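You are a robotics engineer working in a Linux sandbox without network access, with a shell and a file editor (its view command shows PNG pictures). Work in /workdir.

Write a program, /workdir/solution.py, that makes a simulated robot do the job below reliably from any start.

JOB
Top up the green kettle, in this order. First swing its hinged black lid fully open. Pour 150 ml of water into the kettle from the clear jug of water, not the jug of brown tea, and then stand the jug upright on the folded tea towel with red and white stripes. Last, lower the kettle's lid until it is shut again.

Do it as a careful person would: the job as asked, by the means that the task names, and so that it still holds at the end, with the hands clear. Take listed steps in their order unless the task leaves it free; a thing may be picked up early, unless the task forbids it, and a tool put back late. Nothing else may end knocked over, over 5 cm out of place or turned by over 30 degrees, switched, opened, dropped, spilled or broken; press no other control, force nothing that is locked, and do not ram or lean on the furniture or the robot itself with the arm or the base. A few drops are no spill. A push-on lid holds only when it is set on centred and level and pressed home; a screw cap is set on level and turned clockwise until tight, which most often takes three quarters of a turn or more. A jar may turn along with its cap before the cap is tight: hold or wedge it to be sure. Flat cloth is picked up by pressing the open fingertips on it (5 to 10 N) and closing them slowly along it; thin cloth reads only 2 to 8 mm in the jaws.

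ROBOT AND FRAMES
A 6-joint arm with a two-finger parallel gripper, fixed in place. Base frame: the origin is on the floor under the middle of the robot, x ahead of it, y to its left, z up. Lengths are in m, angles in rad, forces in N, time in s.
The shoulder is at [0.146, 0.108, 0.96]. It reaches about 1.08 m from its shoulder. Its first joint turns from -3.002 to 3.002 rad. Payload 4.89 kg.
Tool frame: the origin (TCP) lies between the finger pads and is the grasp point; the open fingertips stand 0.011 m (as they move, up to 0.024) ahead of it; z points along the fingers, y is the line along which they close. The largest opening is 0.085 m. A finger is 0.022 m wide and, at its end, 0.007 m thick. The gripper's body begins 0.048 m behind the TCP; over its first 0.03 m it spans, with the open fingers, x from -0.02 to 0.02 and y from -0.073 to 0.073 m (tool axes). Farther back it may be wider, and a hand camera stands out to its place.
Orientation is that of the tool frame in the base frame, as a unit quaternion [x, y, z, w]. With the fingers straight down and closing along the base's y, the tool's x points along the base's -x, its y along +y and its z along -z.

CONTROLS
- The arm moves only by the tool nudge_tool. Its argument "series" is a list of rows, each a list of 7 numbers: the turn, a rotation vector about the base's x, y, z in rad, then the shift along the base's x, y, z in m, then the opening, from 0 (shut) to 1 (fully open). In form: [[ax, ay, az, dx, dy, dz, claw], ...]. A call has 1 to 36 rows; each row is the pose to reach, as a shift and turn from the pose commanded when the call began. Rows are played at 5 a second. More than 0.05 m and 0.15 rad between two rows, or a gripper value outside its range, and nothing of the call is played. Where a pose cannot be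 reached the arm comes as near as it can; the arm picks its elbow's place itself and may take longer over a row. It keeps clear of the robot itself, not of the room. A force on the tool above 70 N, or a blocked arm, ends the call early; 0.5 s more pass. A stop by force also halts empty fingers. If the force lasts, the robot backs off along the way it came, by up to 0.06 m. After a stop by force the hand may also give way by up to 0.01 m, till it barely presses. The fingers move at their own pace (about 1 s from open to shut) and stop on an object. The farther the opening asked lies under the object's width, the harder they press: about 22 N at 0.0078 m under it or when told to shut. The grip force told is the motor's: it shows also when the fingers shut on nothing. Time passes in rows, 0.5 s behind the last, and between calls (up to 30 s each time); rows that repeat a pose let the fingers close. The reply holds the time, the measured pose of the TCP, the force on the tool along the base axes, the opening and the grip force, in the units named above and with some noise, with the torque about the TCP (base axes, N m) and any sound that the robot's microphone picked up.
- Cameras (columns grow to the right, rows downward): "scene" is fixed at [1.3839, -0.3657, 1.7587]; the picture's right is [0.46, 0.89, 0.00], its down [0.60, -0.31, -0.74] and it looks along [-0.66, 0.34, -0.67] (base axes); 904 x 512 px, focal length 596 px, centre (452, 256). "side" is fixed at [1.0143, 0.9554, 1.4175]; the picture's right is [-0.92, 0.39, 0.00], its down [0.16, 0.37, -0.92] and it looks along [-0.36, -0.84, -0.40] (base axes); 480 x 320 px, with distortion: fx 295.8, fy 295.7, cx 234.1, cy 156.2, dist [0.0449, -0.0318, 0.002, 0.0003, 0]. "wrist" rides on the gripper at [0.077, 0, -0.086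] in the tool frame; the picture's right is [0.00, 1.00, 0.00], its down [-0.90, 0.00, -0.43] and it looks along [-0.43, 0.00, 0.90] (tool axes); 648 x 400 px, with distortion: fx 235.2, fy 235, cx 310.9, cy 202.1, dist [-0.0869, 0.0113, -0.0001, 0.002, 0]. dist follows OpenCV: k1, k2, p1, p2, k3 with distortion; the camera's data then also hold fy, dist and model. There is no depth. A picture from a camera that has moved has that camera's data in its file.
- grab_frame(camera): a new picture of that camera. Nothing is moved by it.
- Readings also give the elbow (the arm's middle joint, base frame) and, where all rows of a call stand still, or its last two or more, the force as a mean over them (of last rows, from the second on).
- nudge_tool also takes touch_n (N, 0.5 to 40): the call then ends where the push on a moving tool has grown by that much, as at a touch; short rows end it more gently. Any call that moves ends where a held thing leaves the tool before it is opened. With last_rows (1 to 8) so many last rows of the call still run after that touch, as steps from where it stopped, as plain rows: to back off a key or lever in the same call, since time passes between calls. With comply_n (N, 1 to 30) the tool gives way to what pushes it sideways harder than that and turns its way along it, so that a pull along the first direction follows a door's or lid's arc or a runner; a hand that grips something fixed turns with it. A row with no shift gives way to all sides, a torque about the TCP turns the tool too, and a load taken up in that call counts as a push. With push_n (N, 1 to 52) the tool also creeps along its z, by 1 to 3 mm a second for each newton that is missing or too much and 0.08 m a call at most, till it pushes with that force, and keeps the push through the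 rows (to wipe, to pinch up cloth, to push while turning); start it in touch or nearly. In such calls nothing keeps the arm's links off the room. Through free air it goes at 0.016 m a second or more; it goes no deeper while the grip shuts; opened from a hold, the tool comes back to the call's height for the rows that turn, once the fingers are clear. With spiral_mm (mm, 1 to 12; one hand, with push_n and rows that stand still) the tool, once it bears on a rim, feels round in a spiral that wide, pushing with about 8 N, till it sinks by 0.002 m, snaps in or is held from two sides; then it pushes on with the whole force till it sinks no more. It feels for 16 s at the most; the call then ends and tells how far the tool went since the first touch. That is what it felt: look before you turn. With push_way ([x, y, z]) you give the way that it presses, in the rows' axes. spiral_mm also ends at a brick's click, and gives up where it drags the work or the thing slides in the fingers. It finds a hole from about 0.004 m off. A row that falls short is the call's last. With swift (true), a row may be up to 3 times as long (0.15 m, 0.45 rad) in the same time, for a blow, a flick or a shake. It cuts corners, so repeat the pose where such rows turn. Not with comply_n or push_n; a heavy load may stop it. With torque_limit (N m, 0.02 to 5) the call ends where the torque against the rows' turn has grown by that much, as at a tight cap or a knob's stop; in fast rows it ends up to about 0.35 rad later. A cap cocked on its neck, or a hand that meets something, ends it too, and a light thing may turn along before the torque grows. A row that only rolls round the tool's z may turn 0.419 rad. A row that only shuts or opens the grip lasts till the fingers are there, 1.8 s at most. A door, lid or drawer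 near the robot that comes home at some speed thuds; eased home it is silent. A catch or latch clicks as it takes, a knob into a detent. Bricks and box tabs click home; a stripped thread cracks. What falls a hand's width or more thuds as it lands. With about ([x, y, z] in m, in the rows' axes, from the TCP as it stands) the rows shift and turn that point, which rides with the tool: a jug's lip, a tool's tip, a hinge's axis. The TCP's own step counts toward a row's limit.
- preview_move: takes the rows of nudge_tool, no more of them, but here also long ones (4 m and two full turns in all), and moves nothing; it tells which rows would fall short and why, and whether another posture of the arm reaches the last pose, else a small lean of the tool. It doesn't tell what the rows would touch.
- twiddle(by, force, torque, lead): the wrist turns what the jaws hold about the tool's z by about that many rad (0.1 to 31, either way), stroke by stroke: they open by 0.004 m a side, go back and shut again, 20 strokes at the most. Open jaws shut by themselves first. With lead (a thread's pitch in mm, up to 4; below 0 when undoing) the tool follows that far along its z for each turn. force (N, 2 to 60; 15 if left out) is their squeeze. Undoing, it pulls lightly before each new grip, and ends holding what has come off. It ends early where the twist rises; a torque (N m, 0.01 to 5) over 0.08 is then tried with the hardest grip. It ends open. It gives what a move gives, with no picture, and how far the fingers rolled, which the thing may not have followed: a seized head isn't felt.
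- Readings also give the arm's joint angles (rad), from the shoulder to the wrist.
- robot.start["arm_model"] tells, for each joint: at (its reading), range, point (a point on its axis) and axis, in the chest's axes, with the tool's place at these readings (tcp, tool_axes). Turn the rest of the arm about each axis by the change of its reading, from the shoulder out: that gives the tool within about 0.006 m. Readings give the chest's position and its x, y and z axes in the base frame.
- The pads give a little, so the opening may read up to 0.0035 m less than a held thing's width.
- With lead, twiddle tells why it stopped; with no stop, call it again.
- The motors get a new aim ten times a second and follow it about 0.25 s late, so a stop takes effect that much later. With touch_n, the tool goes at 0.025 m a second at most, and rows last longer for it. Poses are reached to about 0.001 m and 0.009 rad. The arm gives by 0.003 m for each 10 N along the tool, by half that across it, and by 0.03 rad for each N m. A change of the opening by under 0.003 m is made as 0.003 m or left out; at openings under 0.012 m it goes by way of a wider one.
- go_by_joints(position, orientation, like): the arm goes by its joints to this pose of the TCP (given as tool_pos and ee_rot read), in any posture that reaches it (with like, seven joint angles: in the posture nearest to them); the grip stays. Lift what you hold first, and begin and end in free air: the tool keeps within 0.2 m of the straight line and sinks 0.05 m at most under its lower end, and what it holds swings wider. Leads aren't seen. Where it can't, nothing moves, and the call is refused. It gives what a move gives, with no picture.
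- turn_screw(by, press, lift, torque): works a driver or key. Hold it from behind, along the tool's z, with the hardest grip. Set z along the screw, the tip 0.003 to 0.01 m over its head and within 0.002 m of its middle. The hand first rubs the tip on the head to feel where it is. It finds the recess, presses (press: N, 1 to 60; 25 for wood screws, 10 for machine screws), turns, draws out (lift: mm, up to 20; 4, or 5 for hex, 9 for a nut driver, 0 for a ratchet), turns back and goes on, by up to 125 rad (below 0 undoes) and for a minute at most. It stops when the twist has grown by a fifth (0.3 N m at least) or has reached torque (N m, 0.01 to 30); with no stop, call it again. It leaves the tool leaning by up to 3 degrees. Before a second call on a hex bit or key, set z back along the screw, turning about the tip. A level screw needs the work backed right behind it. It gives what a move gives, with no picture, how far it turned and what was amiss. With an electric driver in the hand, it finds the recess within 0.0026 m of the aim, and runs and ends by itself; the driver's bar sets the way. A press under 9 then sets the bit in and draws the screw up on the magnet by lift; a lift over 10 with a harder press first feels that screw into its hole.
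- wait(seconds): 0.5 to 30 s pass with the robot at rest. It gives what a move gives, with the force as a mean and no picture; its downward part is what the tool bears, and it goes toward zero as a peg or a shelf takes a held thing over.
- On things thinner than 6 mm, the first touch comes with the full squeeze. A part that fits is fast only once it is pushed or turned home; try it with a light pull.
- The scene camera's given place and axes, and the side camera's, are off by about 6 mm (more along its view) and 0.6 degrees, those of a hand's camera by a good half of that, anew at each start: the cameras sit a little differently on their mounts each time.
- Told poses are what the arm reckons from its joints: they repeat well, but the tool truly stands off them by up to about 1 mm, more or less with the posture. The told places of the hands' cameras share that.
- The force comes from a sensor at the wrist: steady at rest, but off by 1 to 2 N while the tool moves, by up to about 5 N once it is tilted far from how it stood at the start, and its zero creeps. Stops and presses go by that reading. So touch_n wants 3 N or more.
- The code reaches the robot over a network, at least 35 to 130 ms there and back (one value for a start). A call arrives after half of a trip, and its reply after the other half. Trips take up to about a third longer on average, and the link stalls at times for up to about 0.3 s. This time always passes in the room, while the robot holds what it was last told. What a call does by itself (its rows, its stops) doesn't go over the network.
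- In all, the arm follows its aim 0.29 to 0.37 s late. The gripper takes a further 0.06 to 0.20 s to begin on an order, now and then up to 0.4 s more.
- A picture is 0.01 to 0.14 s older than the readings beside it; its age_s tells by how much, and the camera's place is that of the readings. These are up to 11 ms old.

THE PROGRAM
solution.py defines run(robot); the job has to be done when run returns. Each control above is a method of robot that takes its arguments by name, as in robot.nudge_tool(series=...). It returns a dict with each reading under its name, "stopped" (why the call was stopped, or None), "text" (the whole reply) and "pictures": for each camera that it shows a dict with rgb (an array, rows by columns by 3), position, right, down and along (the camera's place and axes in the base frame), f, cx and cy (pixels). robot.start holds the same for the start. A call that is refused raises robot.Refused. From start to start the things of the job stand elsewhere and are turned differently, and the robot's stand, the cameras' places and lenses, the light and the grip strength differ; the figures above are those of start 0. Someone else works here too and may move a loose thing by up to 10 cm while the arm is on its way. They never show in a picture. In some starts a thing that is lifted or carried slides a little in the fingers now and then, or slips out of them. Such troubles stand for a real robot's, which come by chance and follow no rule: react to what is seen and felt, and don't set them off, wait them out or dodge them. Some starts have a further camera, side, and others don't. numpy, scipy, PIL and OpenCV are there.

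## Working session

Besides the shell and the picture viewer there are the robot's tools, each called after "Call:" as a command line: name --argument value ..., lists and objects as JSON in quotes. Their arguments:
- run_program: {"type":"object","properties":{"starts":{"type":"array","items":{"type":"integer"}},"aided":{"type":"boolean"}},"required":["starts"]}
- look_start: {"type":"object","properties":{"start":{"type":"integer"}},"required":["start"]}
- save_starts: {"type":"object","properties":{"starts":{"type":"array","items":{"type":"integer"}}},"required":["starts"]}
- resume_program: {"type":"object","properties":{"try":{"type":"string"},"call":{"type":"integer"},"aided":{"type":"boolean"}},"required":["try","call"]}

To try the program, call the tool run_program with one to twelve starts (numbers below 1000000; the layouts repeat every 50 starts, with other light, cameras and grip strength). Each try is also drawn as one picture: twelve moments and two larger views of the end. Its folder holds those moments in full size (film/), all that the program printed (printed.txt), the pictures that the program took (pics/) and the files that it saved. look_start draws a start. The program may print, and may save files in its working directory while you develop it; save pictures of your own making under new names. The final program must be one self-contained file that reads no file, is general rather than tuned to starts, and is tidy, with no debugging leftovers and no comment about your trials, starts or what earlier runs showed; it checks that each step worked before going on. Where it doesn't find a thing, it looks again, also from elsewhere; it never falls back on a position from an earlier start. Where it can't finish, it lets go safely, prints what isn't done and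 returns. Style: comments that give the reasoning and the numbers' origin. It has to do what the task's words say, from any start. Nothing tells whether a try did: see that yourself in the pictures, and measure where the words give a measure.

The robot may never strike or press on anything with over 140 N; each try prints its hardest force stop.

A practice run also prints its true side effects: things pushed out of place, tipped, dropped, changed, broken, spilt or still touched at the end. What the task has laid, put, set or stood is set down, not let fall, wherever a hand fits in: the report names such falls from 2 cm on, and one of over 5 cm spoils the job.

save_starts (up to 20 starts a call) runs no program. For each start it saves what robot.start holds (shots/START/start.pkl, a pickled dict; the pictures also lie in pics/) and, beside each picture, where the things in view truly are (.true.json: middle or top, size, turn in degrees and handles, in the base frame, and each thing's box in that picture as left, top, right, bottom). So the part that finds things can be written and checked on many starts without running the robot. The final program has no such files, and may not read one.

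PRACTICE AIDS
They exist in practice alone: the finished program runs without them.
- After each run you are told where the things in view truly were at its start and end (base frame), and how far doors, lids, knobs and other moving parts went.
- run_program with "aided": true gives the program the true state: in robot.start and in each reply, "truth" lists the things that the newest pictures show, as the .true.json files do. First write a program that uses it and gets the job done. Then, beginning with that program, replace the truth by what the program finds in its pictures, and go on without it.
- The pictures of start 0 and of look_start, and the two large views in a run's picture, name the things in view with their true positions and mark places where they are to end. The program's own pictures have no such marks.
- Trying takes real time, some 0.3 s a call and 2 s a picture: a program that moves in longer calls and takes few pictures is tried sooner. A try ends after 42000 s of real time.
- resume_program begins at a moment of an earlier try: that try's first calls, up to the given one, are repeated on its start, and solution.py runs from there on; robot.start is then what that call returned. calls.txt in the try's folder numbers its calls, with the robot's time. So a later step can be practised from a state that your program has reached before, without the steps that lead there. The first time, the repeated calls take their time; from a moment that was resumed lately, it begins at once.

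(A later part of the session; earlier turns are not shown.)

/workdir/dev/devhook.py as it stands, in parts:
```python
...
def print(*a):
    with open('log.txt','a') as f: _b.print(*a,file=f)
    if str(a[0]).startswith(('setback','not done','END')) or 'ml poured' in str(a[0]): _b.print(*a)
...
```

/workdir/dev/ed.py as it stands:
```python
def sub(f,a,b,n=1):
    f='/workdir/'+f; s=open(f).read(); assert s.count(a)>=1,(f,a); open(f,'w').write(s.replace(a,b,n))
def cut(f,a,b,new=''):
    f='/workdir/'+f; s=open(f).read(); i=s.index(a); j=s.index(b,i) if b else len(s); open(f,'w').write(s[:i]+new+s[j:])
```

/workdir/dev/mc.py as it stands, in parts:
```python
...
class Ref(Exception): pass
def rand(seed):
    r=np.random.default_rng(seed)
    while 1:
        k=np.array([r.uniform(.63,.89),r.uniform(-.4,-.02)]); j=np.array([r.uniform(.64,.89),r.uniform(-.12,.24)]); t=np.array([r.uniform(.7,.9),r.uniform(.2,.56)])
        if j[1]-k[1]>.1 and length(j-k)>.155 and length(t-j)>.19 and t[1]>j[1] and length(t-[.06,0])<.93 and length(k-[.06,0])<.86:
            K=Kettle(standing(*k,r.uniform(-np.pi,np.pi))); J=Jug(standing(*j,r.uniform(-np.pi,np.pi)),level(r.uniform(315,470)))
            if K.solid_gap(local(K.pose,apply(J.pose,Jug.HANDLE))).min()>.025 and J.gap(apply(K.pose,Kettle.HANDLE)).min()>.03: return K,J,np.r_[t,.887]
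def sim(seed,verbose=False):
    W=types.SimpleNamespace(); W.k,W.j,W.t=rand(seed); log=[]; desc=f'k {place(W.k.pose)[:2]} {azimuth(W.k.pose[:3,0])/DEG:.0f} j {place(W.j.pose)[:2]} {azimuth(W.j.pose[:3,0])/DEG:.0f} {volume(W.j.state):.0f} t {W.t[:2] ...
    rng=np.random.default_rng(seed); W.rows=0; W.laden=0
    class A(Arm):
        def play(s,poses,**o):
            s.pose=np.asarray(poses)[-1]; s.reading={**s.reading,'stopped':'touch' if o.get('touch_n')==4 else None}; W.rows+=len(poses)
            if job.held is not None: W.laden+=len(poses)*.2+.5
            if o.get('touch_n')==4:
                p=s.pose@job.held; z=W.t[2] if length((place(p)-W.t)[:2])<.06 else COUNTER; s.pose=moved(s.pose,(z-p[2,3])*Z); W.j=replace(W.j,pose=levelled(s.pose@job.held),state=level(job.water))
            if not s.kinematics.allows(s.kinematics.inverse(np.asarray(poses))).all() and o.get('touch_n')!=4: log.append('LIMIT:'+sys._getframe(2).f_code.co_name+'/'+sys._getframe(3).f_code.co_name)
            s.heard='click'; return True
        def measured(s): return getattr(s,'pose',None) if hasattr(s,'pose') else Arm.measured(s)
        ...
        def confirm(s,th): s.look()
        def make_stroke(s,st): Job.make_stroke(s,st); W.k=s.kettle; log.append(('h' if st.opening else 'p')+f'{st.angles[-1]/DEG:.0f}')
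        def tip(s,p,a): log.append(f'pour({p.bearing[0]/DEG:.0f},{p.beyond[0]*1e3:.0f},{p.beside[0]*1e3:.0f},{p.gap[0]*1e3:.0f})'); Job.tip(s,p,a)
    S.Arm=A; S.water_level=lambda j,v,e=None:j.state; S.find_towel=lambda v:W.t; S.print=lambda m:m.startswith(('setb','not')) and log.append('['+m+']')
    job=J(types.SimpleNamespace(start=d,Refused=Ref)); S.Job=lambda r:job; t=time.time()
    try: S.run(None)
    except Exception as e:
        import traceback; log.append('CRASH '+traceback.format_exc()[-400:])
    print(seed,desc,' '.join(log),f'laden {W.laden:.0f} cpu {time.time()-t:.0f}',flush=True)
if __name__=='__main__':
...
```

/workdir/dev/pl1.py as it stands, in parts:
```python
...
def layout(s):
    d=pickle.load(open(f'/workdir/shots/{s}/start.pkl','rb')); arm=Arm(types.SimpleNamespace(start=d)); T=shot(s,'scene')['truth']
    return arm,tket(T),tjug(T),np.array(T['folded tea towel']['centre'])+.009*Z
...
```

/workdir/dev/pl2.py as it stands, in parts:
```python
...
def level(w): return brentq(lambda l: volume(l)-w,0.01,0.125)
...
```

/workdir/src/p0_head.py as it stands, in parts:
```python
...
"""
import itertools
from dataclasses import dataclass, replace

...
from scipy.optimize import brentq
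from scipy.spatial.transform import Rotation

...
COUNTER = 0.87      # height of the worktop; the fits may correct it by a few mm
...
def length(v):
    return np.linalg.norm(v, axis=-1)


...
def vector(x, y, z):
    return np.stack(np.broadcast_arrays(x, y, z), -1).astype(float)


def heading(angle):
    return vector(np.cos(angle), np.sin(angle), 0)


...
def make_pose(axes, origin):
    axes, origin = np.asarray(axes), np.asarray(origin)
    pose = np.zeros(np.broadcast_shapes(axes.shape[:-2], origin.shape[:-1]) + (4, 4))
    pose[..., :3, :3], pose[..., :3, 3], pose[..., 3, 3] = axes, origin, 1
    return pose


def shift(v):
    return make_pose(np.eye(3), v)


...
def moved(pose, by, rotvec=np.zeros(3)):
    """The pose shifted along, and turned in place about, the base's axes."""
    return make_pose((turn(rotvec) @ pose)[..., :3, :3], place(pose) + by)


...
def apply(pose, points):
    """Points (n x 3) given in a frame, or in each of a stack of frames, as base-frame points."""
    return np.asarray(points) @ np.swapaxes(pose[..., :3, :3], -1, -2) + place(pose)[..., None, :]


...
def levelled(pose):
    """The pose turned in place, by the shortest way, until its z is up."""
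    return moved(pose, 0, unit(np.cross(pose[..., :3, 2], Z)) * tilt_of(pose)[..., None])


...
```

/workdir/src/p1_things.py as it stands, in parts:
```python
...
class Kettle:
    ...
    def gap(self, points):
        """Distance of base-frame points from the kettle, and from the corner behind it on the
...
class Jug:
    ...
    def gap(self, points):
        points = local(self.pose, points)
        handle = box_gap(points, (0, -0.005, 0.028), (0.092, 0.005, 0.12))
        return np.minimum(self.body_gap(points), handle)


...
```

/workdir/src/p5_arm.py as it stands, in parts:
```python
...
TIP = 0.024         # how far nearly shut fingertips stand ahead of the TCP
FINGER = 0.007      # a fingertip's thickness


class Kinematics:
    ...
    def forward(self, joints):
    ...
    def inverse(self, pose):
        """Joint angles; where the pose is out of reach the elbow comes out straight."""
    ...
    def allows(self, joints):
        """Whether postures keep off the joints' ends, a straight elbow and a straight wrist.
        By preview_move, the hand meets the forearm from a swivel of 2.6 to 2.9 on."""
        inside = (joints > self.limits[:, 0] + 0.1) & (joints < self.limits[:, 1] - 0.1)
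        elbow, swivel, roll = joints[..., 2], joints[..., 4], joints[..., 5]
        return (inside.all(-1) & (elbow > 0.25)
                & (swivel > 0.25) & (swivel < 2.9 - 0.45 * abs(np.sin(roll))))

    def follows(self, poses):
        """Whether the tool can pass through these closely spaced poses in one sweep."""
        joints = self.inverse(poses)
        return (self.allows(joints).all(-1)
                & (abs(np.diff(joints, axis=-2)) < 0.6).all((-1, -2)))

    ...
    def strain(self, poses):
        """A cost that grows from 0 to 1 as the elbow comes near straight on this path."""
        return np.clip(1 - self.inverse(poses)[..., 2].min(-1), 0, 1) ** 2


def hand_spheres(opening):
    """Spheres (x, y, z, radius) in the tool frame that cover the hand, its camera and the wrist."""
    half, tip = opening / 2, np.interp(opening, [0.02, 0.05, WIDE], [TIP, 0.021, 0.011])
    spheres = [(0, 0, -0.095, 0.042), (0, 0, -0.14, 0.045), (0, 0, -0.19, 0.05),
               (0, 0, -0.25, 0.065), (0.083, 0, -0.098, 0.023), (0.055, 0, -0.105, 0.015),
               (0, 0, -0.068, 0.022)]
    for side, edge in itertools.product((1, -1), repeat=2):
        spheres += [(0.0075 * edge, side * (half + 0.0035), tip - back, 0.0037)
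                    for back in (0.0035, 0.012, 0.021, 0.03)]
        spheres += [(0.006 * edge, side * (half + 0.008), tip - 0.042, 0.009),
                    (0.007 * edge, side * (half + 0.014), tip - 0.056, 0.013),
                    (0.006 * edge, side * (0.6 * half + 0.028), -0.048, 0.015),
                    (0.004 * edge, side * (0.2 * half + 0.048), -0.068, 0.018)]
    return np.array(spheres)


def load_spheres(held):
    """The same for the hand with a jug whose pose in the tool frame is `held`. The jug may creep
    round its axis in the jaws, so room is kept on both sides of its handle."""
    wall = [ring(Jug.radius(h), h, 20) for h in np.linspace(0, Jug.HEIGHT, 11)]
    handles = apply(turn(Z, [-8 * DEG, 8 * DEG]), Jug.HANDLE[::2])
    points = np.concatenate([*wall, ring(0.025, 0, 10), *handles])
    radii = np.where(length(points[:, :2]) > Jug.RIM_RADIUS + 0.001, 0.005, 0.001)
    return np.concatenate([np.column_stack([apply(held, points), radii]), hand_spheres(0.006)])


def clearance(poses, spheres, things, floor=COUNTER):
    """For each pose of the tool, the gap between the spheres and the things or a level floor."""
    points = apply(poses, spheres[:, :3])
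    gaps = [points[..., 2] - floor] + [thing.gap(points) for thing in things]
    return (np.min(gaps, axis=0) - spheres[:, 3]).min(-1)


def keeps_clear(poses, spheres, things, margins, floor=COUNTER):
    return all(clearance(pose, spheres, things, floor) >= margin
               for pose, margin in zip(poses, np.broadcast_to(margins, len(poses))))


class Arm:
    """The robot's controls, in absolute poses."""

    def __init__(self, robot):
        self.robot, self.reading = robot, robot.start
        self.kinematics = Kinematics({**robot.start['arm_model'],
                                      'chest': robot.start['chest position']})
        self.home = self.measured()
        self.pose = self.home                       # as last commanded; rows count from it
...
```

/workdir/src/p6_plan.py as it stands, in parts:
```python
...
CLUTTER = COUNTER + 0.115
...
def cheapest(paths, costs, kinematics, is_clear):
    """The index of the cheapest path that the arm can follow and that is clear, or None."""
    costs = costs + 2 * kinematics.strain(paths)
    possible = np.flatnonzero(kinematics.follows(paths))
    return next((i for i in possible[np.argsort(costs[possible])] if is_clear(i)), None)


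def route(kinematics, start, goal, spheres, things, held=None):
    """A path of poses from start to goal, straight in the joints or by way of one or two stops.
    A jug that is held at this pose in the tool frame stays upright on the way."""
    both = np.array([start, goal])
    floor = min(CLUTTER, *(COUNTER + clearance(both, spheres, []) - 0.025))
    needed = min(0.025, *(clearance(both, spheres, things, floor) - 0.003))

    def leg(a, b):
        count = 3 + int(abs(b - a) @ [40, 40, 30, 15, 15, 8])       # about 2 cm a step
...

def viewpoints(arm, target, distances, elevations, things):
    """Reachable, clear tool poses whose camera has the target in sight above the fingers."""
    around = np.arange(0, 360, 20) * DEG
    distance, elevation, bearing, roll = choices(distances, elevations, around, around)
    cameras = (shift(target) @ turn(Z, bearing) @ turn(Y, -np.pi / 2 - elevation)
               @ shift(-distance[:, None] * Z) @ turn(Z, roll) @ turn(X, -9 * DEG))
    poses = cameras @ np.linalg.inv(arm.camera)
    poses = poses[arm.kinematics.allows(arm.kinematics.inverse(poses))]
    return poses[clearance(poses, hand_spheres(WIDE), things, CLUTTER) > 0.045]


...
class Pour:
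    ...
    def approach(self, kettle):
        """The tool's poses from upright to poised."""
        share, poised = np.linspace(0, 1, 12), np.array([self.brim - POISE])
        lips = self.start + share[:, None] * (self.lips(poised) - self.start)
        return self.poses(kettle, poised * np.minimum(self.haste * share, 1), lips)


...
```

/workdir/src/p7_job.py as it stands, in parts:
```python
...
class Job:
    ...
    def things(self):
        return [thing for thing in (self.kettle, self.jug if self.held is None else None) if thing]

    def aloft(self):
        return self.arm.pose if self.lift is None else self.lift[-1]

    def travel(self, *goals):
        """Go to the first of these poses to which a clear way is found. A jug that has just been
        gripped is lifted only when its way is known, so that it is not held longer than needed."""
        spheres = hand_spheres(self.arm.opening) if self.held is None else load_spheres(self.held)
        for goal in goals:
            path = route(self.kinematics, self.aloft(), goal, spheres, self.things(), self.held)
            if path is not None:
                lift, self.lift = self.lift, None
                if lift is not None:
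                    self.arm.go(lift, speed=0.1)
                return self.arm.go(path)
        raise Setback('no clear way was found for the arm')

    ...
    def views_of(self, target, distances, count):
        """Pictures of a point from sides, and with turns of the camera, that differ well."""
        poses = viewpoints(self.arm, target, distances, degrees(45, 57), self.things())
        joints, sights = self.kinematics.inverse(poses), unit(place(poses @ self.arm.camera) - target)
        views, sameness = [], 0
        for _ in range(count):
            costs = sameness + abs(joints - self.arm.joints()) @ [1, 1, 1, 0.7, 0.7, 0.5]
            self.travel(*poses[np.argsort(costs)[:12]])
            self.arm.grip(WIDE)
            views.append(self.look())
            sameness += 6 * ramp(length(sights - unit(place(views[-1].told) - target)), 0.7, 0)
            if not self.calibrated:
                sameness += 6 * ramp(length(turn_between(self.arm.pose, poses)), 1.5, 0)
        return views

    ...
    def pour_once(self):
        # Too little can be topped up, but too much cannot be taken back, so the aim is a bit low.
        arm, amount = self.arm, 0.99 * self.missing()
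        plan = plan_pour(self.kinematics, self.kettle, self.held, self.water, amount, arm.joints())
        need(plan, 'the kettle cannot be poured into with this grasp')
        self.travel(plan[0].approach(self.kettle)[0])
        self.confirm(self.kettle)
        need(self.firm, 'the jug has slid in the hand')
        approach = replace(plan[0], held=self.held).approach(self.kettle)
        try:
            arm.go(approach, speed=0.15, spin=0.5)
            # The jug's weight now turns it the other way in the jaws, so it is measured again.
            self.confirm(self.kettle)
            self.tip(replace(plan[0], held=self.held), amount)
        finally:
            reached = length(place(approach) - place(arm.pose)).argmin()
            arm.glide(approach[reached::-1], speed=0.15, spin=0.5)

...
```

```bash
cd /workdir/dev && cat > mc2.py <<'E'
from mc import *
R=S.route; n=[0]
def rt(K,start,goal,sp,things,held=None):
    p=R(K,start,goal,sp,things,held)
    if p is None:
        f=sys._getframe(1)
        if goal is f.f_locals['goals'][-1]:
            both=np.array([start,goal]); q=K.inverse(both)
            print('   fail in',f.f_back.f_code.co_name,'held',held is not None,'clear',clearance(both,sp,things,0)*1000,'floor',clearance(both,sp,[])*1000,'allows',K.allows(q),q[0],q[1],'z',start[:3,2],goal[:3,2]); raise KeyboardInterrupt
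    return p
S.route=rt
for s in map(int,sys.argv[1:]):
    print(s,end='')
    try: sim(s)
    except KeyboardInterrupt: pass
E
python mc2.py 22 24 33 47 51 63 90 99 101 117 120 143 160 167 174 182 190 191; python - <<'E'
import pickle
print(pickle.load(open('/workdir/shots/3/start.pkl','rb'))['arm_model']['range'])
E
```

```text
22   fail in carry_to_towel held True clear [ 85.12 647.44] floor [226.78 134.  ] allows [False  True] [-0.25  0.83  0.2   0.97  1.61  0.62] [ 0.49  0.89  0.37  1.35  1.57 -1.77] z [-0.06 -0.03 -1.  ] [ 0.07  0.03 -1.  ]
24   fail in pour_once held True clear [129.81  31.56] floor [132.58 229.  ] allows [ True  True] [-0.09  0.38  1.21  1.66  1.58 -1.51] [-0.58  0.63  0.56  1.18  1.63  0.21] z [ 0.07 -0.01 -1.  ] [-0.04 -0.05 -1.  ]
33   fail in pour_once held True clear [50.44 59.18] floor [133.29 229.  ] allows [ True  True] [-0.12  0.88  0.38  1.27  1.64 -0.04] [-0.61  0.49  0.79  1.22  1.62  0.88] z [-0.01 -0.07 -1.  ] [-0.07 -0.   -1.  ]
47   fail in pour_once held True clear [14.18 45.09] floor [133.59 139.  ] allows [ True  True] [-0.04  0.69  0.74  1.49  1.53  0.92] [-0.53  0.42  1.13  1.52  1.5  -0.44] z [ 0.06  0.04 -1.  ] [ 0.01  0.07 -1.  ]
51   fail in make_stroke held False clear [86.63 22.26] floor [306.86 292.47] allows [ True  True] [-0.82  0.41  0.91  1.19  1.24 -1.06] [-0.23  0.71  0.58  1.14  2.29 -2.28] z [ 0.15  0.31 -0.94] [-0.27 -0.62 -0.74]
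63   fail in carry_to_towel held True clear [ 65.94 345.61] floor [226.79 134.  ] allows [ True  True] [-0.8   0.44  0.85  1.24  1.59 -2.2 ] [ 0.2   0.82  0.48  1.27  1.61 -2.94] z [-0.05  0.03 -1.  ] [-0.02 -0.04 -1.  ]
90   fail in make_stroke held False clear [77.4  22.26] floor [300.28 292.47] allows [ True  True] [-0.53  0.79  0.31  0.87  1.95 -2.81] [-1.09  0.79  0.38  0.78  0.93 -1.23] z [-0.37 -0.22 -0.9 ] [ 0.39  0.55 -0.74]
99   fail in make_stroke held False clear [28.38 22.26] floor [325.57 292.47] allows [ True  True] [-0.81  0.53  0.7   0.95  1.1  -0.43] [-0.84  0.74  0.48  0.85  0.92 -1.19] z [ 0.16  0.49 -0.86] [ 0.26  0.62 -0.74]
101   fail in pour_once held True clear [187.05  34.  ] floor [132.18 229.  ] allows [ True  True] [ 0.07  0.51  1.19  2.19  1.79 -2.9 ] [-0.45  0.79  0.48  1.74  1.78 -2.88] z [ 0.47 -0.18 -0.86] [ 0.31 -0.38 -0.87]
117   fail in carry_to_towel held True clear [ 86.2  406.35] floor [226.41 134.  ] allows [False  True] [-0.85  0.8   0.23  0.97  1.53  2.2 ] [ 0.22  0.85  0.43  1.35  1.58 -1.54] z [-0.    0.07 -1.  ] [ 0.07  0.01 -1.  ]
120   fail in make_stroke held False clear [67.11 49.59] floor [333.26 264.75] allows [ True  True] [-0.29  0.58  0.69  1.41  1.99  2.59] [-0.16  0.56  1.58  3.36  2.61 -2.83] z [ 0.   -0.43 -0.9 ] [ 0.33 -0.93 -0.17]
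143   fail in make_stroke held False clear [63.07 49.59] floor [338.1  264.75] allows [ True  True] [-0.51  0.43  0.91  1.59  1.82  1.68] [-0.29  0.59  1.53  3.29  2.68 -2.78] z [ 0.09 -0.33 -0.94] [ 0.14 -0.97 -0.17]
160   fail in make_stroke held False clear [60.67 49.59] floor [338.01 264.75] allows [ True  True] [-0.23  0.51  0.75  1.38  1.9   0.32] [-0.03  0.55  1.6   3.3   2.69 -2.77] z [ 0.03 -0.34 -0.94] [ 0.37 -0.91 -0.17]
167   fail in make_stroke held False clear [62.99 49.59] floor [338.1  264.75] allows [ True  True] [-0.48  0.56  0.7   1.51  1.83  1.71] [-0.27  0.67  1.39  3.24  2.67 -2.79] z [ 0.09 -0.33 -0.94] [ 0.16 -0.97 -0.17]
174   fail in carry_to_towel held True clear [ 99.73 447.73] floor [225.29 134.  ] allows [False  True] [-0.66  0.85  0.24  1.2   1.3   2.25] [0.43 0.69 0.81 1.75 1.42 2.89] z [ 0.26  0.14 -0.96] [ 0.17  0.24 -0.96]
182   fail in make_stroke held False clear [87.65 22.26] floor [306.86 292.47] allows [ True  True] [-0.82  0.49  0.8   1.15  1.24 -1.05] [-0.24  0.73  0.57  1.2   2.3  -2.36] z [ 0.15  0.31 -0.94] [-0.23 -0.63 -0.74]
190   fail in make_stroke held False clear [114.49  22.26] floor [340.41 292.47] allows [ True  True] [-0.84  0.57  0.64  1.32  1.24 -0.33] [-0.3   0.85  0.43  1.48  2.29  0.33] z [ 0.31  0.14 -0.94] [-0.05 -0.67 -0.74]
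191   fail in make_stroke held False clear [83.5  49.59] floor [326.16 264.75] allows [ True  True] [-0.03  0.7   0.57  1.5   2.06  2.8 ] [ 0.06  0.74  1.27  3.2   2.65 -2.8 ] z [ 0.19 -0.48 -0.86] [ 0.49 -0.85 -0.17]
[[-2.96706, 2.96706], [-1.65806, 1.95477], [0.0, 0.0], [0.03491, 2.86234], [-1.15192, 4.76475], [-2.96706, 2.96706], [-3.05433, 3.05433]]
```

```bash
cd /workdir/dev && cat > e1.py <<'E'
from ed import *
f='src/p6_plan.py'
cut(f,'def route(','def viewpoints(','''def stops_near(kinematics, pose, count):
    """Poses where the room is likely to be free: behind the hand, above it and nearer to the
    robot, and then this many more at random, which are also set aside and turned."""
    random, inward = np.random.default_rng(0), kinematics.inward(pose)
    plain = [(0, 0.05), (0.06, 0.04), (0.04, 0.12), (0.12, 0.1), (0.15, 0.02), (0.15, 0.22),
             (0.27, 0.1)]
    scattered = (random.uniform([-0.04, 0, -0.25, -1.5], [0.3, 0.25, 0.25, 1.5], (count, 4))
                 * np.linspace(0.2, 1, count)[:, None])
    back, up, aside, yaw = np.r_[np.pad(plain, ((0, 0), (0, 2))), scattered].T[..., None]
    return np.r_[pose @ shift(vector(0, 0, [-0.03, -0.08])),
                 moved(pose, back * inward + up * Z + aside * np.cross(Z, inward), yaw * Z)]


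def route(kinematics, start, goal, spheres, things, held, scatter):
    """A path of poses from start to goal, or None. It runs straight in the joints from stop to
    stop. A jug that is held at this pose in the tool frame stays upright on the way."""
    both = np.array([start, goal])
    floor = min(CLUTTER, *(COUNTER + clearance(both, spheres, []) - 0.025))
    needed = min(0.025, *(clearance(both, spheres, things, floor) - 0.003))
    stops = np.concatenate([stops_near(kinematics, pose, scatter) for pose in both])
    stops = stops[kinematics.allows(kinematics.inverse(stops))
                  & (clearance(stops, spheres, things, floor) > needed)]
    joints = kinematics.inverse(np.r_[both, stops])

    @functools.cache
    def leg(a, b):
        count = 3 + int(abs(joints[b] - joints[a]) @ [40, 40, 30, 15, 15, 8])   # about 2 cm a step
        poses = kinematics.forward(np.linspace(joints[a], joints[b], count))
        if held is not None:
            at_wrist = make_pose(held[:3, :3], -kinematics.hand * Z)
            poses = levelled(poses @ at_wrist) @ np.linalg.inv(at_wrist)
            poses[:, 2, 3] = np.maximum(poses[:, 2, 3], both[:, 2, 3].min())
        # The arm may have come to rest closer to a joint's end than it would be sent.
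        first = kinematics.allows(kinematics.inverse(poses[:10])).argmax()
        possible = kinematics.follows(poses[first:-1])
        return poses if possible and keeps_clear(poses, spheres, things, needed, floor) else None

    # Checking a leg takes long, so only those on the shortest remaining way are checked.
    efforts = length((joints[:, None] - joints) * [1, 1, 1, 1, 1, 0.3]) + 0.1
    while (nexts := dijkstra(efforts, indices=1, return_predecessors=True)[1])[0] >= 0:
        at, legs = 0, []
        while at != 1 and leg(at, nexts[at]) is not None:
            legs.append(leg(at, nexts[at]))
            at = nexts[at]
        if at == 1:
            return np.concatenate(legs + [[goal]])
        efforts[at, nexts[at]] = efforts[nexts[at], at] = np.inf
    return None


''')
sub('src/p0_head.py','import itertools\n','import functools\nimport itertools\n')
sub('src/p0_head.py','from scipy.spatial','from scipy.sparse.csgraph import dijkstra\nfrom scipy.spatial')
f='src/p7_job.py'
sub(f,'''        for goal in goals:
            path = route(self.kinematics, self.aloft(), goal, spheres, self.things(), self.held)
''','''        for scatter, goal in itertools.product((0, 40), goals):
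            path = route(self.kinematics, self.aloft(), goal, spheres, self.things(), self.held,
                         scatter)
''')
sub(f,'''        approach = replace(plan[0], held=self.held).approach(self.kettle)
''','''        approach = np.r_[[arm.pose], replace(plan[0], held=self.held).approach(self.kettle)[2:]]
''')
E
python e1.py; python --version; python mc.py 22 24 33 47 51 63 90 99 101 > a.txt & python mc.py 117 120 143 160 167 174 182 190 191 | cut -c1-300; wait; cut -c1-300 a.txt
```

```text
Python 3.13.15
117 k [ 0.81 -0.25] -179 j [0.69 0.08] 137 455 t [0.87 0.31] h97 pour(95,-6,0,14) h-2 laden 36 cpu 11
120 k [ 0.77 -0.26] -56 j [0.88 0.11] -110 402 t [0.71 0.37] h60 p97 pour(215,6,0,14) p60 h-2 laden 29 cpu 3
143 k [ 0.73 -0.36] -67 j [ 0.75 -0.07] 89 428 t [0.77 0.48] h60 p97 pour(205,6,-8,14) p60 h-2 laden 28 cpu 5
160 k [ 0.77 -0.18] -53 j [0.73 0.11] -177 389 t [0.83 0.33] h60 p97 pour(215,6,0,14) p60 h-2 laden 28 cpu 4
167 k [ 0.77 -0.36] -66 j [ 0.77 -0.03] -42 450 t [0.79 0.29] h60 p97 pour(200,6,0,24) p60 h-2 laden 27 cpu 4
174 k [ 0.88 -0.06] -159 j [0.85 0.13] 10 380 t [0.7  0.53] h97 pour(105,6,-8,14) h-2 laden 33 cpu 6
182 k [ 0.67 -0.28] 26 j [ 0.76 -0.01] -90 418 t [0.86 0.3 ] h97 pour(110,6,0,14) h-2 laden 28 cpu 3
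190 k [ 0.77 -0.37] 41 j [0.89 0.12] -137 430 t [0.82 0.52] h97 pour(115,6,0,14) h-2 laden 30 cpu 3
191 k [ 0.88 -0.1 ] -75 j [0.67 0.02] 96 335 t [0.82 0.45] h60 p97 pour(195,6,0,24) p60 h-2 laden 29 cpu 5
22 k [ 0.73 -0.32] 127 j [0.66 0.12] 121 323 t [0.79 0.56] h97 pour(220,6,0,24) h-2 laden 33 cpu 7
24 k [ 0.72 -0.25] 135 j [0.78 0.06] -149 430 t [0.81 0.41] h97 pour(225,6,0,14) h-2 laden 34 cpu 8
33 k [ 0.75 -0.18] 92 j [ 0.87 -0.03] 16 346 t [0.82 0.33] h97 pour(185,6,0,24) h-2 laden 34 cpu 3
47 k [ 0.83 -0.04] 18 j [0.88 0.14] -75 381 t [0.85 0.45] h60 p97 pour(85,6,0,14) p52 h-2 laden 30 cpu 3
51 k [ 0.65 -0.26] 22 j [ 0.66 -0.06] -56 401 t [0.8  0.33] h97 pour(115,6,0,14) h-2 laden 29 cpu 3
63 k [ 0.68 -0.26] 101 j [ 0.72 -0.  ] -42 374 t [0.8  0.23] h97 pour(170,6,0,24) h-2 laden 32 cpu 8
90 k [ 0.63 -0.35] -81 j [0.85 0.06] 120 325 t [0.83 0.45] h97 pour(190,6,0,24) h-2 laden 32 cpu 3
99 k [ 0.7  -0.19] -69 j [0.76 0.1 ] -39 357 t [0.89 0.29] h97 pour(215,6,0,14) h-2 laden 32 cpu 3
101 k [ 0.88 -0.26] 133 j [0.84 0.09] -49 466 t [0.76 0.53] h97 pour(225,6,8,14) h-2 laden 31 cpu 7
```

```bash
cd /workdir/dev && sed -i 's/\[-0.04, 0, -0.25, -1.5\], \[0.3, 0.25, 0.25, 1.5\]/[-0.04, 0, -0.15, -1.5], [0.3, 0.25, 0.15, 1.5]/' ../src/p6_plan.py && python - <<'E'
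from pl1 import *
arm,k,j,tw=layout(3); K=arm.kinematics; m=arm.robot.start['arm_model']
np.set_printoptions(precision=3)
print(K.upper,K.fore,K.offset,K.wrist,K.hand); P=np.array(m['point']); A=np.array(m['axis']); print((P-P[0])@A[1]); print(P)
E
python - <<'E'
import re
s=open('/workdir/dev/mc.py').read()
s=s.replace("            s.heard='click'; return True","""            K=s.kinematics; q=K.inverse(np.asarray(poses)); pan,lift,elbow,bend=q.T[:4,:,None]; out,side=heading(pan[:,0]),heading(pan[:,0]+np.pi/2)
            el=K.base+K.upper*(np.sin(lift)*out+np.cos(lift)*Z); en=el+K.fore*(np.sin(lift+elbow)*out+np.cos(lift+elbow)*Z); link=np.cos(lift+elbow-bend)*out-np.sin(lift+elbow-bend)*Z
            pts=np.stack([el+(en-el)*f+.02*side for f in (.4,.55,.7,.85,1)]+[en+f*side for f in (-.03,.06,K.offset)]+[en+K.offset*side+f*link for f in (-.03,.05,K.wrist)],1)
            g=np.array([(pts[...,2]-CLUTTER).min(),(job.kettle or W.k).gap(pts).min(),W.j.gap(pts).min() if job.held is None else 1])-.045; W.g=np.minimum(W.g,g)
            s.heard='click'; return True""").replace("W.rows=0;","W.rows=0; W.g=np.ones(3);").replace("f'laden {W.laden:.0f}","f'arm {W.g[0]*1e3:.0f} {W.g[1]*1e3:.0f} {W.g[2]*1e3:.0f} laden {W.laden:.0f}")
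s=s.replace("def rand(seed):\n","def rand(seed):\n    if seed>=10000: a,k,j,t=layout(seed-10000); return k,replace(j,state=level(400)),t\n")
open('/workdir/dev/mc.py','w').write(s)
E
cd /workdir/dev; (python mc.py 10000:10020; python mc.py 0:70) > mc0.txt 2>&1 & python mc.py 100:190 > mc1.txt 2>&1; wait; cat mc0.txt mc1.txt | awk '{for(i=1;i<=NF;i++) if($i=="arm" && $(i+4)=="laden" && ($(i+1)<70||$(i+2)<40||$(i+3)<60)) print}' | cut -c1-250; echo; cat mc0.txt mc1.txt | grep -E "\[(setb|not)|LIMIT|CRASH" | cut -c1-300
```

```text
0.4250119252101508 0.39196668722075345 0.13393593000000004 0.0999593 0.24200595000000005
[0.    0.138 0.138 0.007 0.007 0.134 0.134]
[[ 0.06   0.     0.   ]
 [ 0.16   0.096  0.   ]
 [ 0.16   0.096  0.   ]
 [-0.035  0.109  0.4  ]
 [ 0.206 -0.142  0.58 ]
 [ 0.298 -0.054  0.58 ]
 [ 0.367 -0.126  0.48 ]]
10002 k [ 0.88 -0.03] -179 j [0.88 0.15] 19 400 t [0.89 0.36] h97 pour(250,6,0,14) h-2 arm 125 10 169 laden 28 cpu 3
10005 k [ 0.71 -0.14] -22 j [0.81 0.07] 59 400 t [0.82 0.49] h60 p97 pour(245,6,0,14) p60 h-2 arm -9 63 169 laden 28 cpu 3
10008 k [ 0.73 -0.13] -1 j [0.77 0.02] 140 400 t [0.73 0.28] h60 p97 pour(265,6,0,14) p60 h-2 arm 41 75 169 laden 25 cpu 3
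10011 k [ 0.74 -0.3 ] -72 j [ 0.81 -0.02] -164 400 t [0.77 0.53] h60 p97 pour(215,6,0,14) p60 h-2 arm 41 63 88 laden 30 cpu 4
10012 k [ 0.64 -0.31] 8 j [ 0.73 -0.02] -60 400 t [0.78 0.31] h60 p97 pour(95,6,0,14) p60 h-2 arm 54 91 169 laden 28 cpu 4
10016 k [ 0.66 -0.11] 74 j [0.65 0.14] 72 400 t [0.88 0.26] h97 pour(130,6,0,24) h-2 arm 170 12 169 laden 30 cpu 6
10017 k [ 0.7  -0.09] 179 j [0.71 0.14] 80 400 t [0.76 0.47] h97 pour(270,6,0,14) h-2 arm 130 33 169 laden 27 cpu 3
3 k [ 0.65 -0.31] -8 j [0.84 0.09] -122 429 t [0.72 0.36] h60 p97 pour(80,6,0,14) p60 h-2 arm 50 91 174 laden 28 cpu 3
4 k [ 0.84 -0.33] -25 j [0.86 0.08] 104 468 t [0.88 0.37] h44 p97 pour(240,6,0,14) p36 h-2 arm -32 63 142 laden 26 cpu 4
5 k [ 0.74 -0.03] 64 j [0.86 0.18] -158 401 t [0.78 0.38] h97 pour(145,6,0,24) h-2 arm 173 -17 169 laden 28 cpu 3
8 k [ 0.72 -0.02] -22 j [0.72 0.16] -46 332 t [0.87 0.34] h60 p97 pour(245,6,0,14) p60 h-2 arm -9 63 126 laden 32 cpu 4
11 k [ 0.68 -0.19] 109 j [0.76 0.01] 132 335 t [0.82 0.28] h97 pour(195,6,0,24) h-2 arm 167 13 169 laden 34 cpu 6
17 k [ 0.85 -0.34] -26 j [0.78 0.01] 40 429 t [0.74 0.34] h36 p97 pour(70,6,0,14) p36 h-2 arm -46 63 167 laden 31 cpu 6
18 k [ 0.79 -0.16] 152 j [0.67 0.11] -133 373 t [0.86 0.2 ] h97 pour(75,6,0,14) h-2 arm 124 37 169 laden 30 cpu 5
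19 k [ 0.83 -0.2 ] -33 j [0.72 0.21] 41 426 t [0.89 0.36] h52 p97 pour(230,6,0,14) p44 h-2 arm -20 63 173 laden 28 cpu 4
25 k [ 0.67 -0.4 ] 177 j [0.69 0.01] 103 334 t [0.7  0.27] h97 pour(95,6,0,14) h-2 arm 148 37 169 laden 28 cpu 8
27 k [ 0.83 -0.17] -23 j [0.67 0.2 ] -54 454 t [0.89 0.2 ] h52 p97 pour(235,6,-8,14) p44 h-2 arm -20 63 178 laden 31 cpu 5
29 k [ 0.64 -0.21] -38 j [ 0.77 -0.02] -43 319 t [0.73 0.21] h60 p97 pour(230,6,0,14) p60 h-2 arm -9 23 169 laden 26 cpu 4
32 k [ 0.88 -0.14] 36 j [0.85 0.05] 149 378 t [0.76 0.4 ] h60 p97 pour(115,6,8,14) p52 h-2 arm 57 60 169 laden 26 cpu 4
33 k [ 0.75 -0.18] 92 j [ 0.87 -0.03] 16 346 t [0.82 0.33] h97 pour(185,6,0,24) h-2 arm 162 -26 169 laden 34 cpu 3
34 k [ 0.63 -0.07] 137 j [0.7  0.11] 144 396 t [0.8  0.48] h97 pour(230,6,0,14) h-2 arm 135 -21 169 laden 28 cpu 5
36 k [ 0.68 -0.25] 13 j [0.86 0.03] 135 353 t [0.84 0.38] h60 p97 pour(100,6,0,14) p60 h-2 arm 50 34 169 laden 29 cpu 3
37 k [ 0.81 -0.15] 173 j [0.66 0.13] -157 343 t [0.76 0.36] h97 pour(90,6,0,14) h-2 arm 126 36 169 laden 30 cpu 5
41 k [ 0.88 -0.11] 4 j [0.67 0.18] 37 368 t [0.87 0.33] h52 p97 pour(105,6,8,14) p44 h-2 arm 28 121 169 laden 28 cpu 4
45 k [ 0.78 -0.2 ] 107 j [0.83 0.17] 34 378 t [0.8  0.48] h97 pour(70,6,0,14) h-2 arm 168 35 169 laden 32 cpu 5
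47 k [ 0.83 -0.04] 18 j [0.88 0.14] -75 381 t [0.85 0.45] h60 p97 pour(85,6,0,14) p52 h-2 arm 45 54 169 laden 30 cpu 3
48 k [ 0.73 -0.17] 32 j [0.77 0.13] 10 435 t [0.83 0.51] h60 p97 pour(110,6,0,14) p60 h-2 arm 45 33 175 laden 29 cpu 4
49 k [ 0.73 -0.13] 104 j [0.87 0.08] -166 447 t [0.7  0.25] h97 pour(190,6,0,24) h-2 arm 186 -12 176 laden 30 cpu 5
53 k [ 0.63 -0.13] 115 j [0.72 0.22] 69 470 t [0.72 0.44] h97 pour(35,6,0,14) h-2 arm 167 22 180 laden 27 cpu 5
56 k [ 0.79 -0.26] 136 j [ 0.79 -0.03] -157 447 t [0.71 0.41] h97 pour(75,6,0,14) h-2 arm 126 33 176 laden 30 cpu 6
57 k [ 0.81 -0.22] -25 j [0.85 0.  ] 81 360 t [0.78 0.26] h52 p97 pour(240,6,0,14) p44 h-2 arm -20 63 167 laden 27 cpu 4
60 k [ 0.71 -0.39] 169 j [0.65 0.24] 177 376 t [0.87 0.4 ] h97 pour(75,6,0,14) h-2 arm 138 35 169 laden 34 cpu 9
61 k [ 0.73 -0.11] 179 j [0.81 0.14] 161 345 t [0.79 0.56] h97 pour(260,6,0,14) h-2 arm 131 -11 169 laden 30 cpu 3
63 k [ 0.68 -0.26] 101 j [ 0.72 -0.  ] -42 374 t [0.8  0.23] h97 pour(170,6,0,24) h-2 arm 161 30 169 laden 32 cpu 9
64 k [ 0.88 -0.2 ] 175 j [ 0.66 -0.01] 45 338 t [0.87 0.23] h97 pour(85,6,0,14) h-2 arm 127 39 159 laden 31 cpu 10
68 k [ 0.66 -0.2 ] 161 j [ 0.79 -0.06] 16 363 t [0.73 0.47] h97 pour(245,6,0,14) h-2 arm 126 23 169 laden 27 cpu 2
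69 k [ 0.78 -0.2 ] 16 j [0.86 0.14] -23 316 t [0.8  0.49] h60 p97 pour(80,6,8,14) p60 h-2 arm 43 70 169 laden 32 cpu 3
102 k [ 0.67 -0.18] 141 j [ 0.85 -0.01] 23 469 t [0.84 0.37] h97 pour(230,6,0,14) h-2 arm 125 17 180 laden 27 cpu 3
103 k [ 0.71 -0.31] -76 j [0.69 0.19] 58 424 t [0.87 0.24] h60 p97 pour(215,6,0,14) p60 h-2 arm 42 57 133 laden 29 cpu 5
106 k [ 0.71 -0.33] 171 j [ 0.72 -0.1 ] -126 361 t [0.83 0.22] h97 pour(80,6,0,14) h-2 arm 137 37 169 laden 35 cpu 7
107 k [ 0.7  -0.22] 1 j [0.75 0.01] -92 389 t [0.75 0.44] h60 p97 pour(90,6,0,14) p60 h-2 arm 49 80 169 laden 28 cpu 4
108 k [ 0.85 -0.16] -8 j [0.67 0.01] 142 383 t [0.75 0.23] h44 p97 pour(95,6,8,14) p44 h-2 arm -32 63 51 laden 26 cpu 4
113 k [ 0.65 -0.34] -1 j [0.68 0.1 ] -119 322 t [0.79 0.56] h60 p97 pour(95,6,0,14) p60 h-2 arm 44 87 169 laden 29 cpu 4
114 k [ 0.82 -0.35] -23 j [0.75 0.13] 5 453 t [0.82 0.43] h44 p97 pour(75,6,0,14) p36 h-2 arm -32 63 168 laden 31 cpu 5
115 k [ 0.79 -0.24] -15 j [0.69 0.04] -133 382 t [0.73 0.27] h52 p97 pour(80,6,0,14) p44 h-2 arm -20 63 125 laden 29 cpu 4
120 k [ 0.77 -0.26] -56 j [0.88 0.11] -110 402 t [0.71 0.37] h60 p97 pour(215,6,0,14) p60 h-2 arm 41 39 165 laden 29 cpu 3
121 k [ 0.79 -0.29] -20 j [0.85 0.09] -41 348 t [0.82 0.49] h52 p97 pour(75,6,0,14) p44 h-2 arm -20 63 169 laden 32 cpu 4
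124 k [ 0.68 -0.18] 176 j [0.75 0.01] -87 426 t [0.77 0.26] h97 pour(85,6,0,14) h-2 arm 137 11 173 laden 27 cpu 3
125 k [ 0.85 -0.21] 103 j [ 0.74 -0.06] 134 365 t [0.72 0.48] h97 pour(165,6,0,24) h-2 arm 136 37 152 laden 29 cpu 4
126 k [ 0.66 -0.22] -9 j [ 0.68 -0.02] 75 367 t [0.72 0.46] h60 p97 pour(255,6,0,14) p60 h-2 arm 43 91 169 laden 27 cpu 3
132 k [ 0.67 -0.09] 14 j [0.83 0.2 ] 159 465 t [0.87 0.42] h60 p97 pour(280,6,0,14) p60 h-2 arm 42 31 179 laden 28 cpu 3
135 k [ 0.81 -0.13] 118 j [0.89 0.11] 36 445 t [0.76 0.35] h97 pour(210,6,0,24) h-2 arm 157 20 176 laden 32 cpu 3
136 k [ 0.66 -0.37] 160 j [0.67 0.01] -103 342 t [0.87 0.38] h97 pour(70,6,0,14) h-2 arm 132 35 169 laden 32 cpu 8
137 k [ 0.85 -0.3 ] 25 j [0.75 0.11] -56 325 t [0.79 0.37] h60 p97 pour(115,6,0,14) p52 h-2 arm 53 93 169 laden 29 cpu 5
139 k [ 0.65 -0.22] 6 j [0.65 0.16] 141 434 t [0.76 0.55] h60 p97 pour(95,6,0,14) p60 h-2 arm 44 87 174 laden 28 cpu 4
143 k [ 0.73 -0.36] -67 j [ 0.75 -0.07] 89 428 t [0.77 0.48] h60 p97 pour(205,6,-8,14) p60 h-2 arm 43 36 45 laden 28 cpu 4
144 k [ 0.67 -0.38] 57 j [ 0.84 -0.06] 139 427 t [0.87 0.24] h97 pour(145,6,0,24) h-2 arm 176 25 173 laden 29 cpu 4
145 k [ 0.79 -0.3 ] -82 j [ 0.86 -0.04] 97 356 t [0.88 0.45] h60 p97 pour(190,6,0,24) p60 h-2 arm 39 96 125 laden 32 cpu 4
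153 k [ 0.87 -0.19] -41 j [0.67 0.19] 29 458 t [0.78 0.54] h52 p97 pour(225,6,0,14) p44 h-2 arm -20 56 75 laden 31 cpu 5
159 k [ 0.84 -0.18] 180 j [ 0.73 -0.02] 147 340 t [0.9  0.34] h97 pour(105,6,0,24) h-2 arm 130 39 169 laden 32 cpu 5
160 k [ 0.77 -0.18] -53 j [0.73 0.11] -177 389 t [0.83 0.33] h60 p97 pour(215,6,0,14) p60 h-2 arm 43 35 42 laden 28 cpu 4
163 k [ 0.74 -0.27] -40 j [0.79 0.16] -65 328 t [0.74 0.51] h60 p97 pour(230,6,0,14) p52 h-2 arm -9 63 169 laden 31 cpu 4
166 k [ 0.74 -0.34] -11 j [0.72 0.22] 73 461 t [0.77 0.55] h60 p97 pour(85,6,0,14) p52 h-2 arm 42 91 179 laden 32 cpu 4
167 k [ 0.77 -0.36] -66 j [ 0.77 -0.03] -42 450 t [0.79 0.29] h60 p97 pour(200,6,0,24) p60 h-2 arm 43 36 43 laden 27 cpu 4
168 k [ 0.64 -0.35] 179 j [ 0.69 -0.09] 149 322 t [0.71 0.54] h97 pour(95,6,0,14) h-2 arm 145 28 169 laden 29 cpu 4
170 k [ 0.83 -0.04] -170 j [0.85 0.23] -160 417 t [0.74 0.55] h97 pour(110,6,-8,14) h-2 arm 131 -3 172 laden 42 cpu 6
171 k [ 0.73 -0.23] 16 j [0.86 0.1 ] -70 347 t [0.75 0.49] h60 p97 pour(100,6,0,14) p60 h-2 arm 47 46 169 laden 29 cpu 3
172 k [ 0.7  -0.03] -125 j [0.87 0.12] 136 378 t [0.8  0.44] h97 pour(145,6,0,24) h-2 arm 167 23 169 laden 35 cpu 2
173 k [ 0.65 -0.21] 106 j [0.71 0.06] -99 453 t [0.77 0.43] h97 pour(195,6,0,24) h-2 arm 170 -12 177 laden 31 cpu 7
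174 k [ 0.88 -0.06] -159 j [0.85 0.13] 10 380 t [0.7  0.53] h97 pour(105,6,-8,14) h-2 arm 139 -3 160 laden 33 cpu 6
180 k [ 0.73 -0.34] -6 j [ 0.68 -0.05] -104 321 t [0.78 0.45] h60 p97 pour(95,6,8,14) p52 h-2 arm 45 91 169 laden 28 cpu 4
182 k [ 0.67 -0.28] 26 j [ 0.76 -0.01] -90 418 t [0.86 0.3 ] h97 pour(110,6,0,14) h-2 arm 175 28 172 laden 28 cpu 4
184 k [ 0.73 -0.25] -177 j [0.7  0.14] -108 360 t [0.83 0.42] h97 pour(105,6,0,14) h-2 arm 148 39 169 laden 28 cpu 7
185 k [ 0.69 -0.2 ] -171 j [0.73 0.02] -70 424 t [0.76 0.27] h97 pour(95,6,0,14) h-2 arm 163 29 173 laden 27 cpu 6
187 k [ 0.7  -0.27] 66 j [ 0.77 -0.01] -125 392 t [0.87 0.41] h97 pour(155,6,0,24) h-2 arm 168 1 169 laden 30 cpu 5
188 k [ 0.65 -0.13] 66 j [0.85 0.1 ] -74 415 t [0.84 0.36] h97 pour(155,6,0,24) h-2 arm 172 -21 172 laden 32 cpu 5

112 k [ 0.85 -0.3 ] 168 j [0.72 0.14] 106 468 t [0.71 0.5 ] h97 pour(235,6,0,14) LIMIT:tip/pour_once LIMIT:go/lower LIMIT:let_go/lower LIMIT:let_go/lower h-2 arm 127 75 164 laden 27 cpu 5
122 k [ 0.84 -0.33] 98 j [ 0.73 -0.04] -153 456 t [0.86 0.38] h97 pour(65,6,0,14) LIMIT:go/lower h-2 arm 135 78 124 laden 30 cpu 5
150 k [ 0.87 -0.12] 171 j [0.73 0.17] 68 406 t [0.8  0.41] h97 LIMIT:go/pour_once pour(100,6,8,14) LIMIT:tip/pour_once LIMIT:pour_once/pour h-2 arm 124 50 170 laden 34 cpu 7
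189 k [ 0.68 -0.38] 76 j [0.7  0.02] -53 324 t [0.88 0.37] h97 pour(165,6,0,24) LIMIT:go/lower h-2 arm 150 95 162 laden 34 cpu 6
```

```bash
cd /workdir/dev && cat > e1.py <<'E'
from ed import *
import re
f='src/p5_arm.py'
cut(f,'def clearance(poses','class Arm:')
sub(f,'''        return np.clip(1 - self.inverse(poses)[..., 2].min(-1), 0, 1) ** 2
''','''        return np.clip(1 - self.inverse(poses)[..., 2].min(-1), 0, 1) ** 2

    def links(self, poses):
        """Centres of spheres of LINK_RADIUS that cover the forearm and the wrist's housings."""
        pan, lift, elbow, bend = np.moveaxis(self.inverse(poses), -1, 0)[:4, ..., None, None]
        out, side = heading(pan[..., 0]), heading(pan[..., 0] + np.pi / 2)
        fore, aside, down = np.array([(0.6, 0, 0), (0.75, 0, 0), (0.88, 0, 0), (1, -0.1, 0),
                                      (1, 0.45, 0), (1, 1, -0.25), (1, 1, 0.35)]).T[..., None]
        return (self.base + aside * self.offset * side
                + self.upper * (np.sin(lift) * out + np.cos(lift) * Z)
                + fore * self.fore * (np.sin(lift + elbow) * out + np.cos(lift + elbow) * Z)
                + down * self.wrist * (np.cos(lift + elbow - bend) * out
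                                       - np.sin(lift + elbow - bend) * Z))

    def clearance(self, poses, spheres, things, floor=COUNTER):
        """For each pose of the tool, the least gap from the spheres that ride on it to a level
        floor, and from them and the arm to the things."""
        points, links = apply(poses, spheres[:, :3]), self.links(poses)
        return np.min([(points[..., 2] - spheres[:, 3]).min(-1) - floor,
                       *((thing.gap(points) - spheres[:, 3]).min(-1) for thing in things),
                       *(thing.gap(links).min(-1) - LINK_RADIUS for thing in things)], axis=0)

    def keeps_clear(self, poses, spheres, things, margins, floor=COUNTER):
        """Whether all gaps keep their margins. Most paths do not, so a few poses are tried first."""
        margins = np.broadcast_to(margins, len(poses))
        return all((self.clearance(poses[::step], spheres, things, floor) >= margins[::step]).all()
                   for step in (5, 1))
''')
sub(f,"FINGER = 0.007      # a fingertip's thickness\n","FINGER = 0.007      # a fingertip's thickness\nLINK_RADIUS = 0.045\n")
for f,k in (('src/p6_plan.py','kinematics.'),('src/p7_job.py','self.kinematics.')):
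    s=open('/workdir/'+f).read(); s=re.sub(r'\b(clearance|keeps_clear)\(',k+r'\1(',s); open('/workdir/'+f,'w').write(s)
f='src/p6_plan.py'
sub(f,'return poses[kinematics.clearance','return poses[arm.kinematics.clearance')
sub(f,'(kinematics.clearance(paths[i], spheres, things, CLUTTER)','(arm.kinematics.clearance(paths[i], spheres, things, CLUTTER)')
sub(f,'  kinematics.clearance(pose, spheres, [replace','  arm.kinematics.clearance(pose, spheres, [replace')
sub(f,'''        j = cheapest(approaches, efforts, kinematics, lambda j: kinematics.keeps_clear(
            approaches[j][::-1], spheres, [kettle], margin + np.linspace(0, 0.02, approaches.shape[1])))
''','''        margins = margin + np.linspace(0, 0.02, approaches.shape[1])
        j = cheapest(approaches, efforts, kinematics,
                     lambda j: kinematics.keeps_clear(approaches[j][::-1], spheres, [kettle], margins))
''')
E
python e1.py; cat > mcs.sh <<'E'
cat "$@" | wc -l; cat "$@" | awk '{for(i=1;i<=NF;i++) if($i=="arm" && $(i+4)=="laden" && ($(i+1)<-50||$(i+2)<10||$(i+3)<20||$(i+5)>40||$(i+7)>20)) print}' | grep -vE "\[(setb|not)|CRASH"| cut -c1-250; echo; cat "$@" | grep -E "\[(setb|not)|CRASH" | sed -E 's/(\[setback[^]]*\] )\1+/\1x /' | cut -c1-260
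E
(python mc.py 10000:10020; python mc.py 0:70) > mc0.txt 2>&1 & python mc.py 100:190 > mc1.txt 2>&1; wait; bash mcs.sh mc0.txt mc1.txt
```

```text
Still running in the background as job /tmp/bash_jobs.1000/c7987baf1f14 (pid 3091).
```

```bash
cd /workdir/dev; sleep 45; bash mcs.sh mc0.txt mc1.txt
```

```text
152
5 k [ 0.74 -0.03] 64 j [0.86 0.18] -158 401 t [0.78 0.38] h97 pour(155,6,8,24) h-2 arm 140 1 162 laden 32 cpu 2
6 k [ 0.81 -0.27] -177 j [ 0.81 -0.08] 172 443 t [0.71 0.51] h97 pour(230,6,0,14) h-2 arm 141 65 176 laden 28 cpu 24
```

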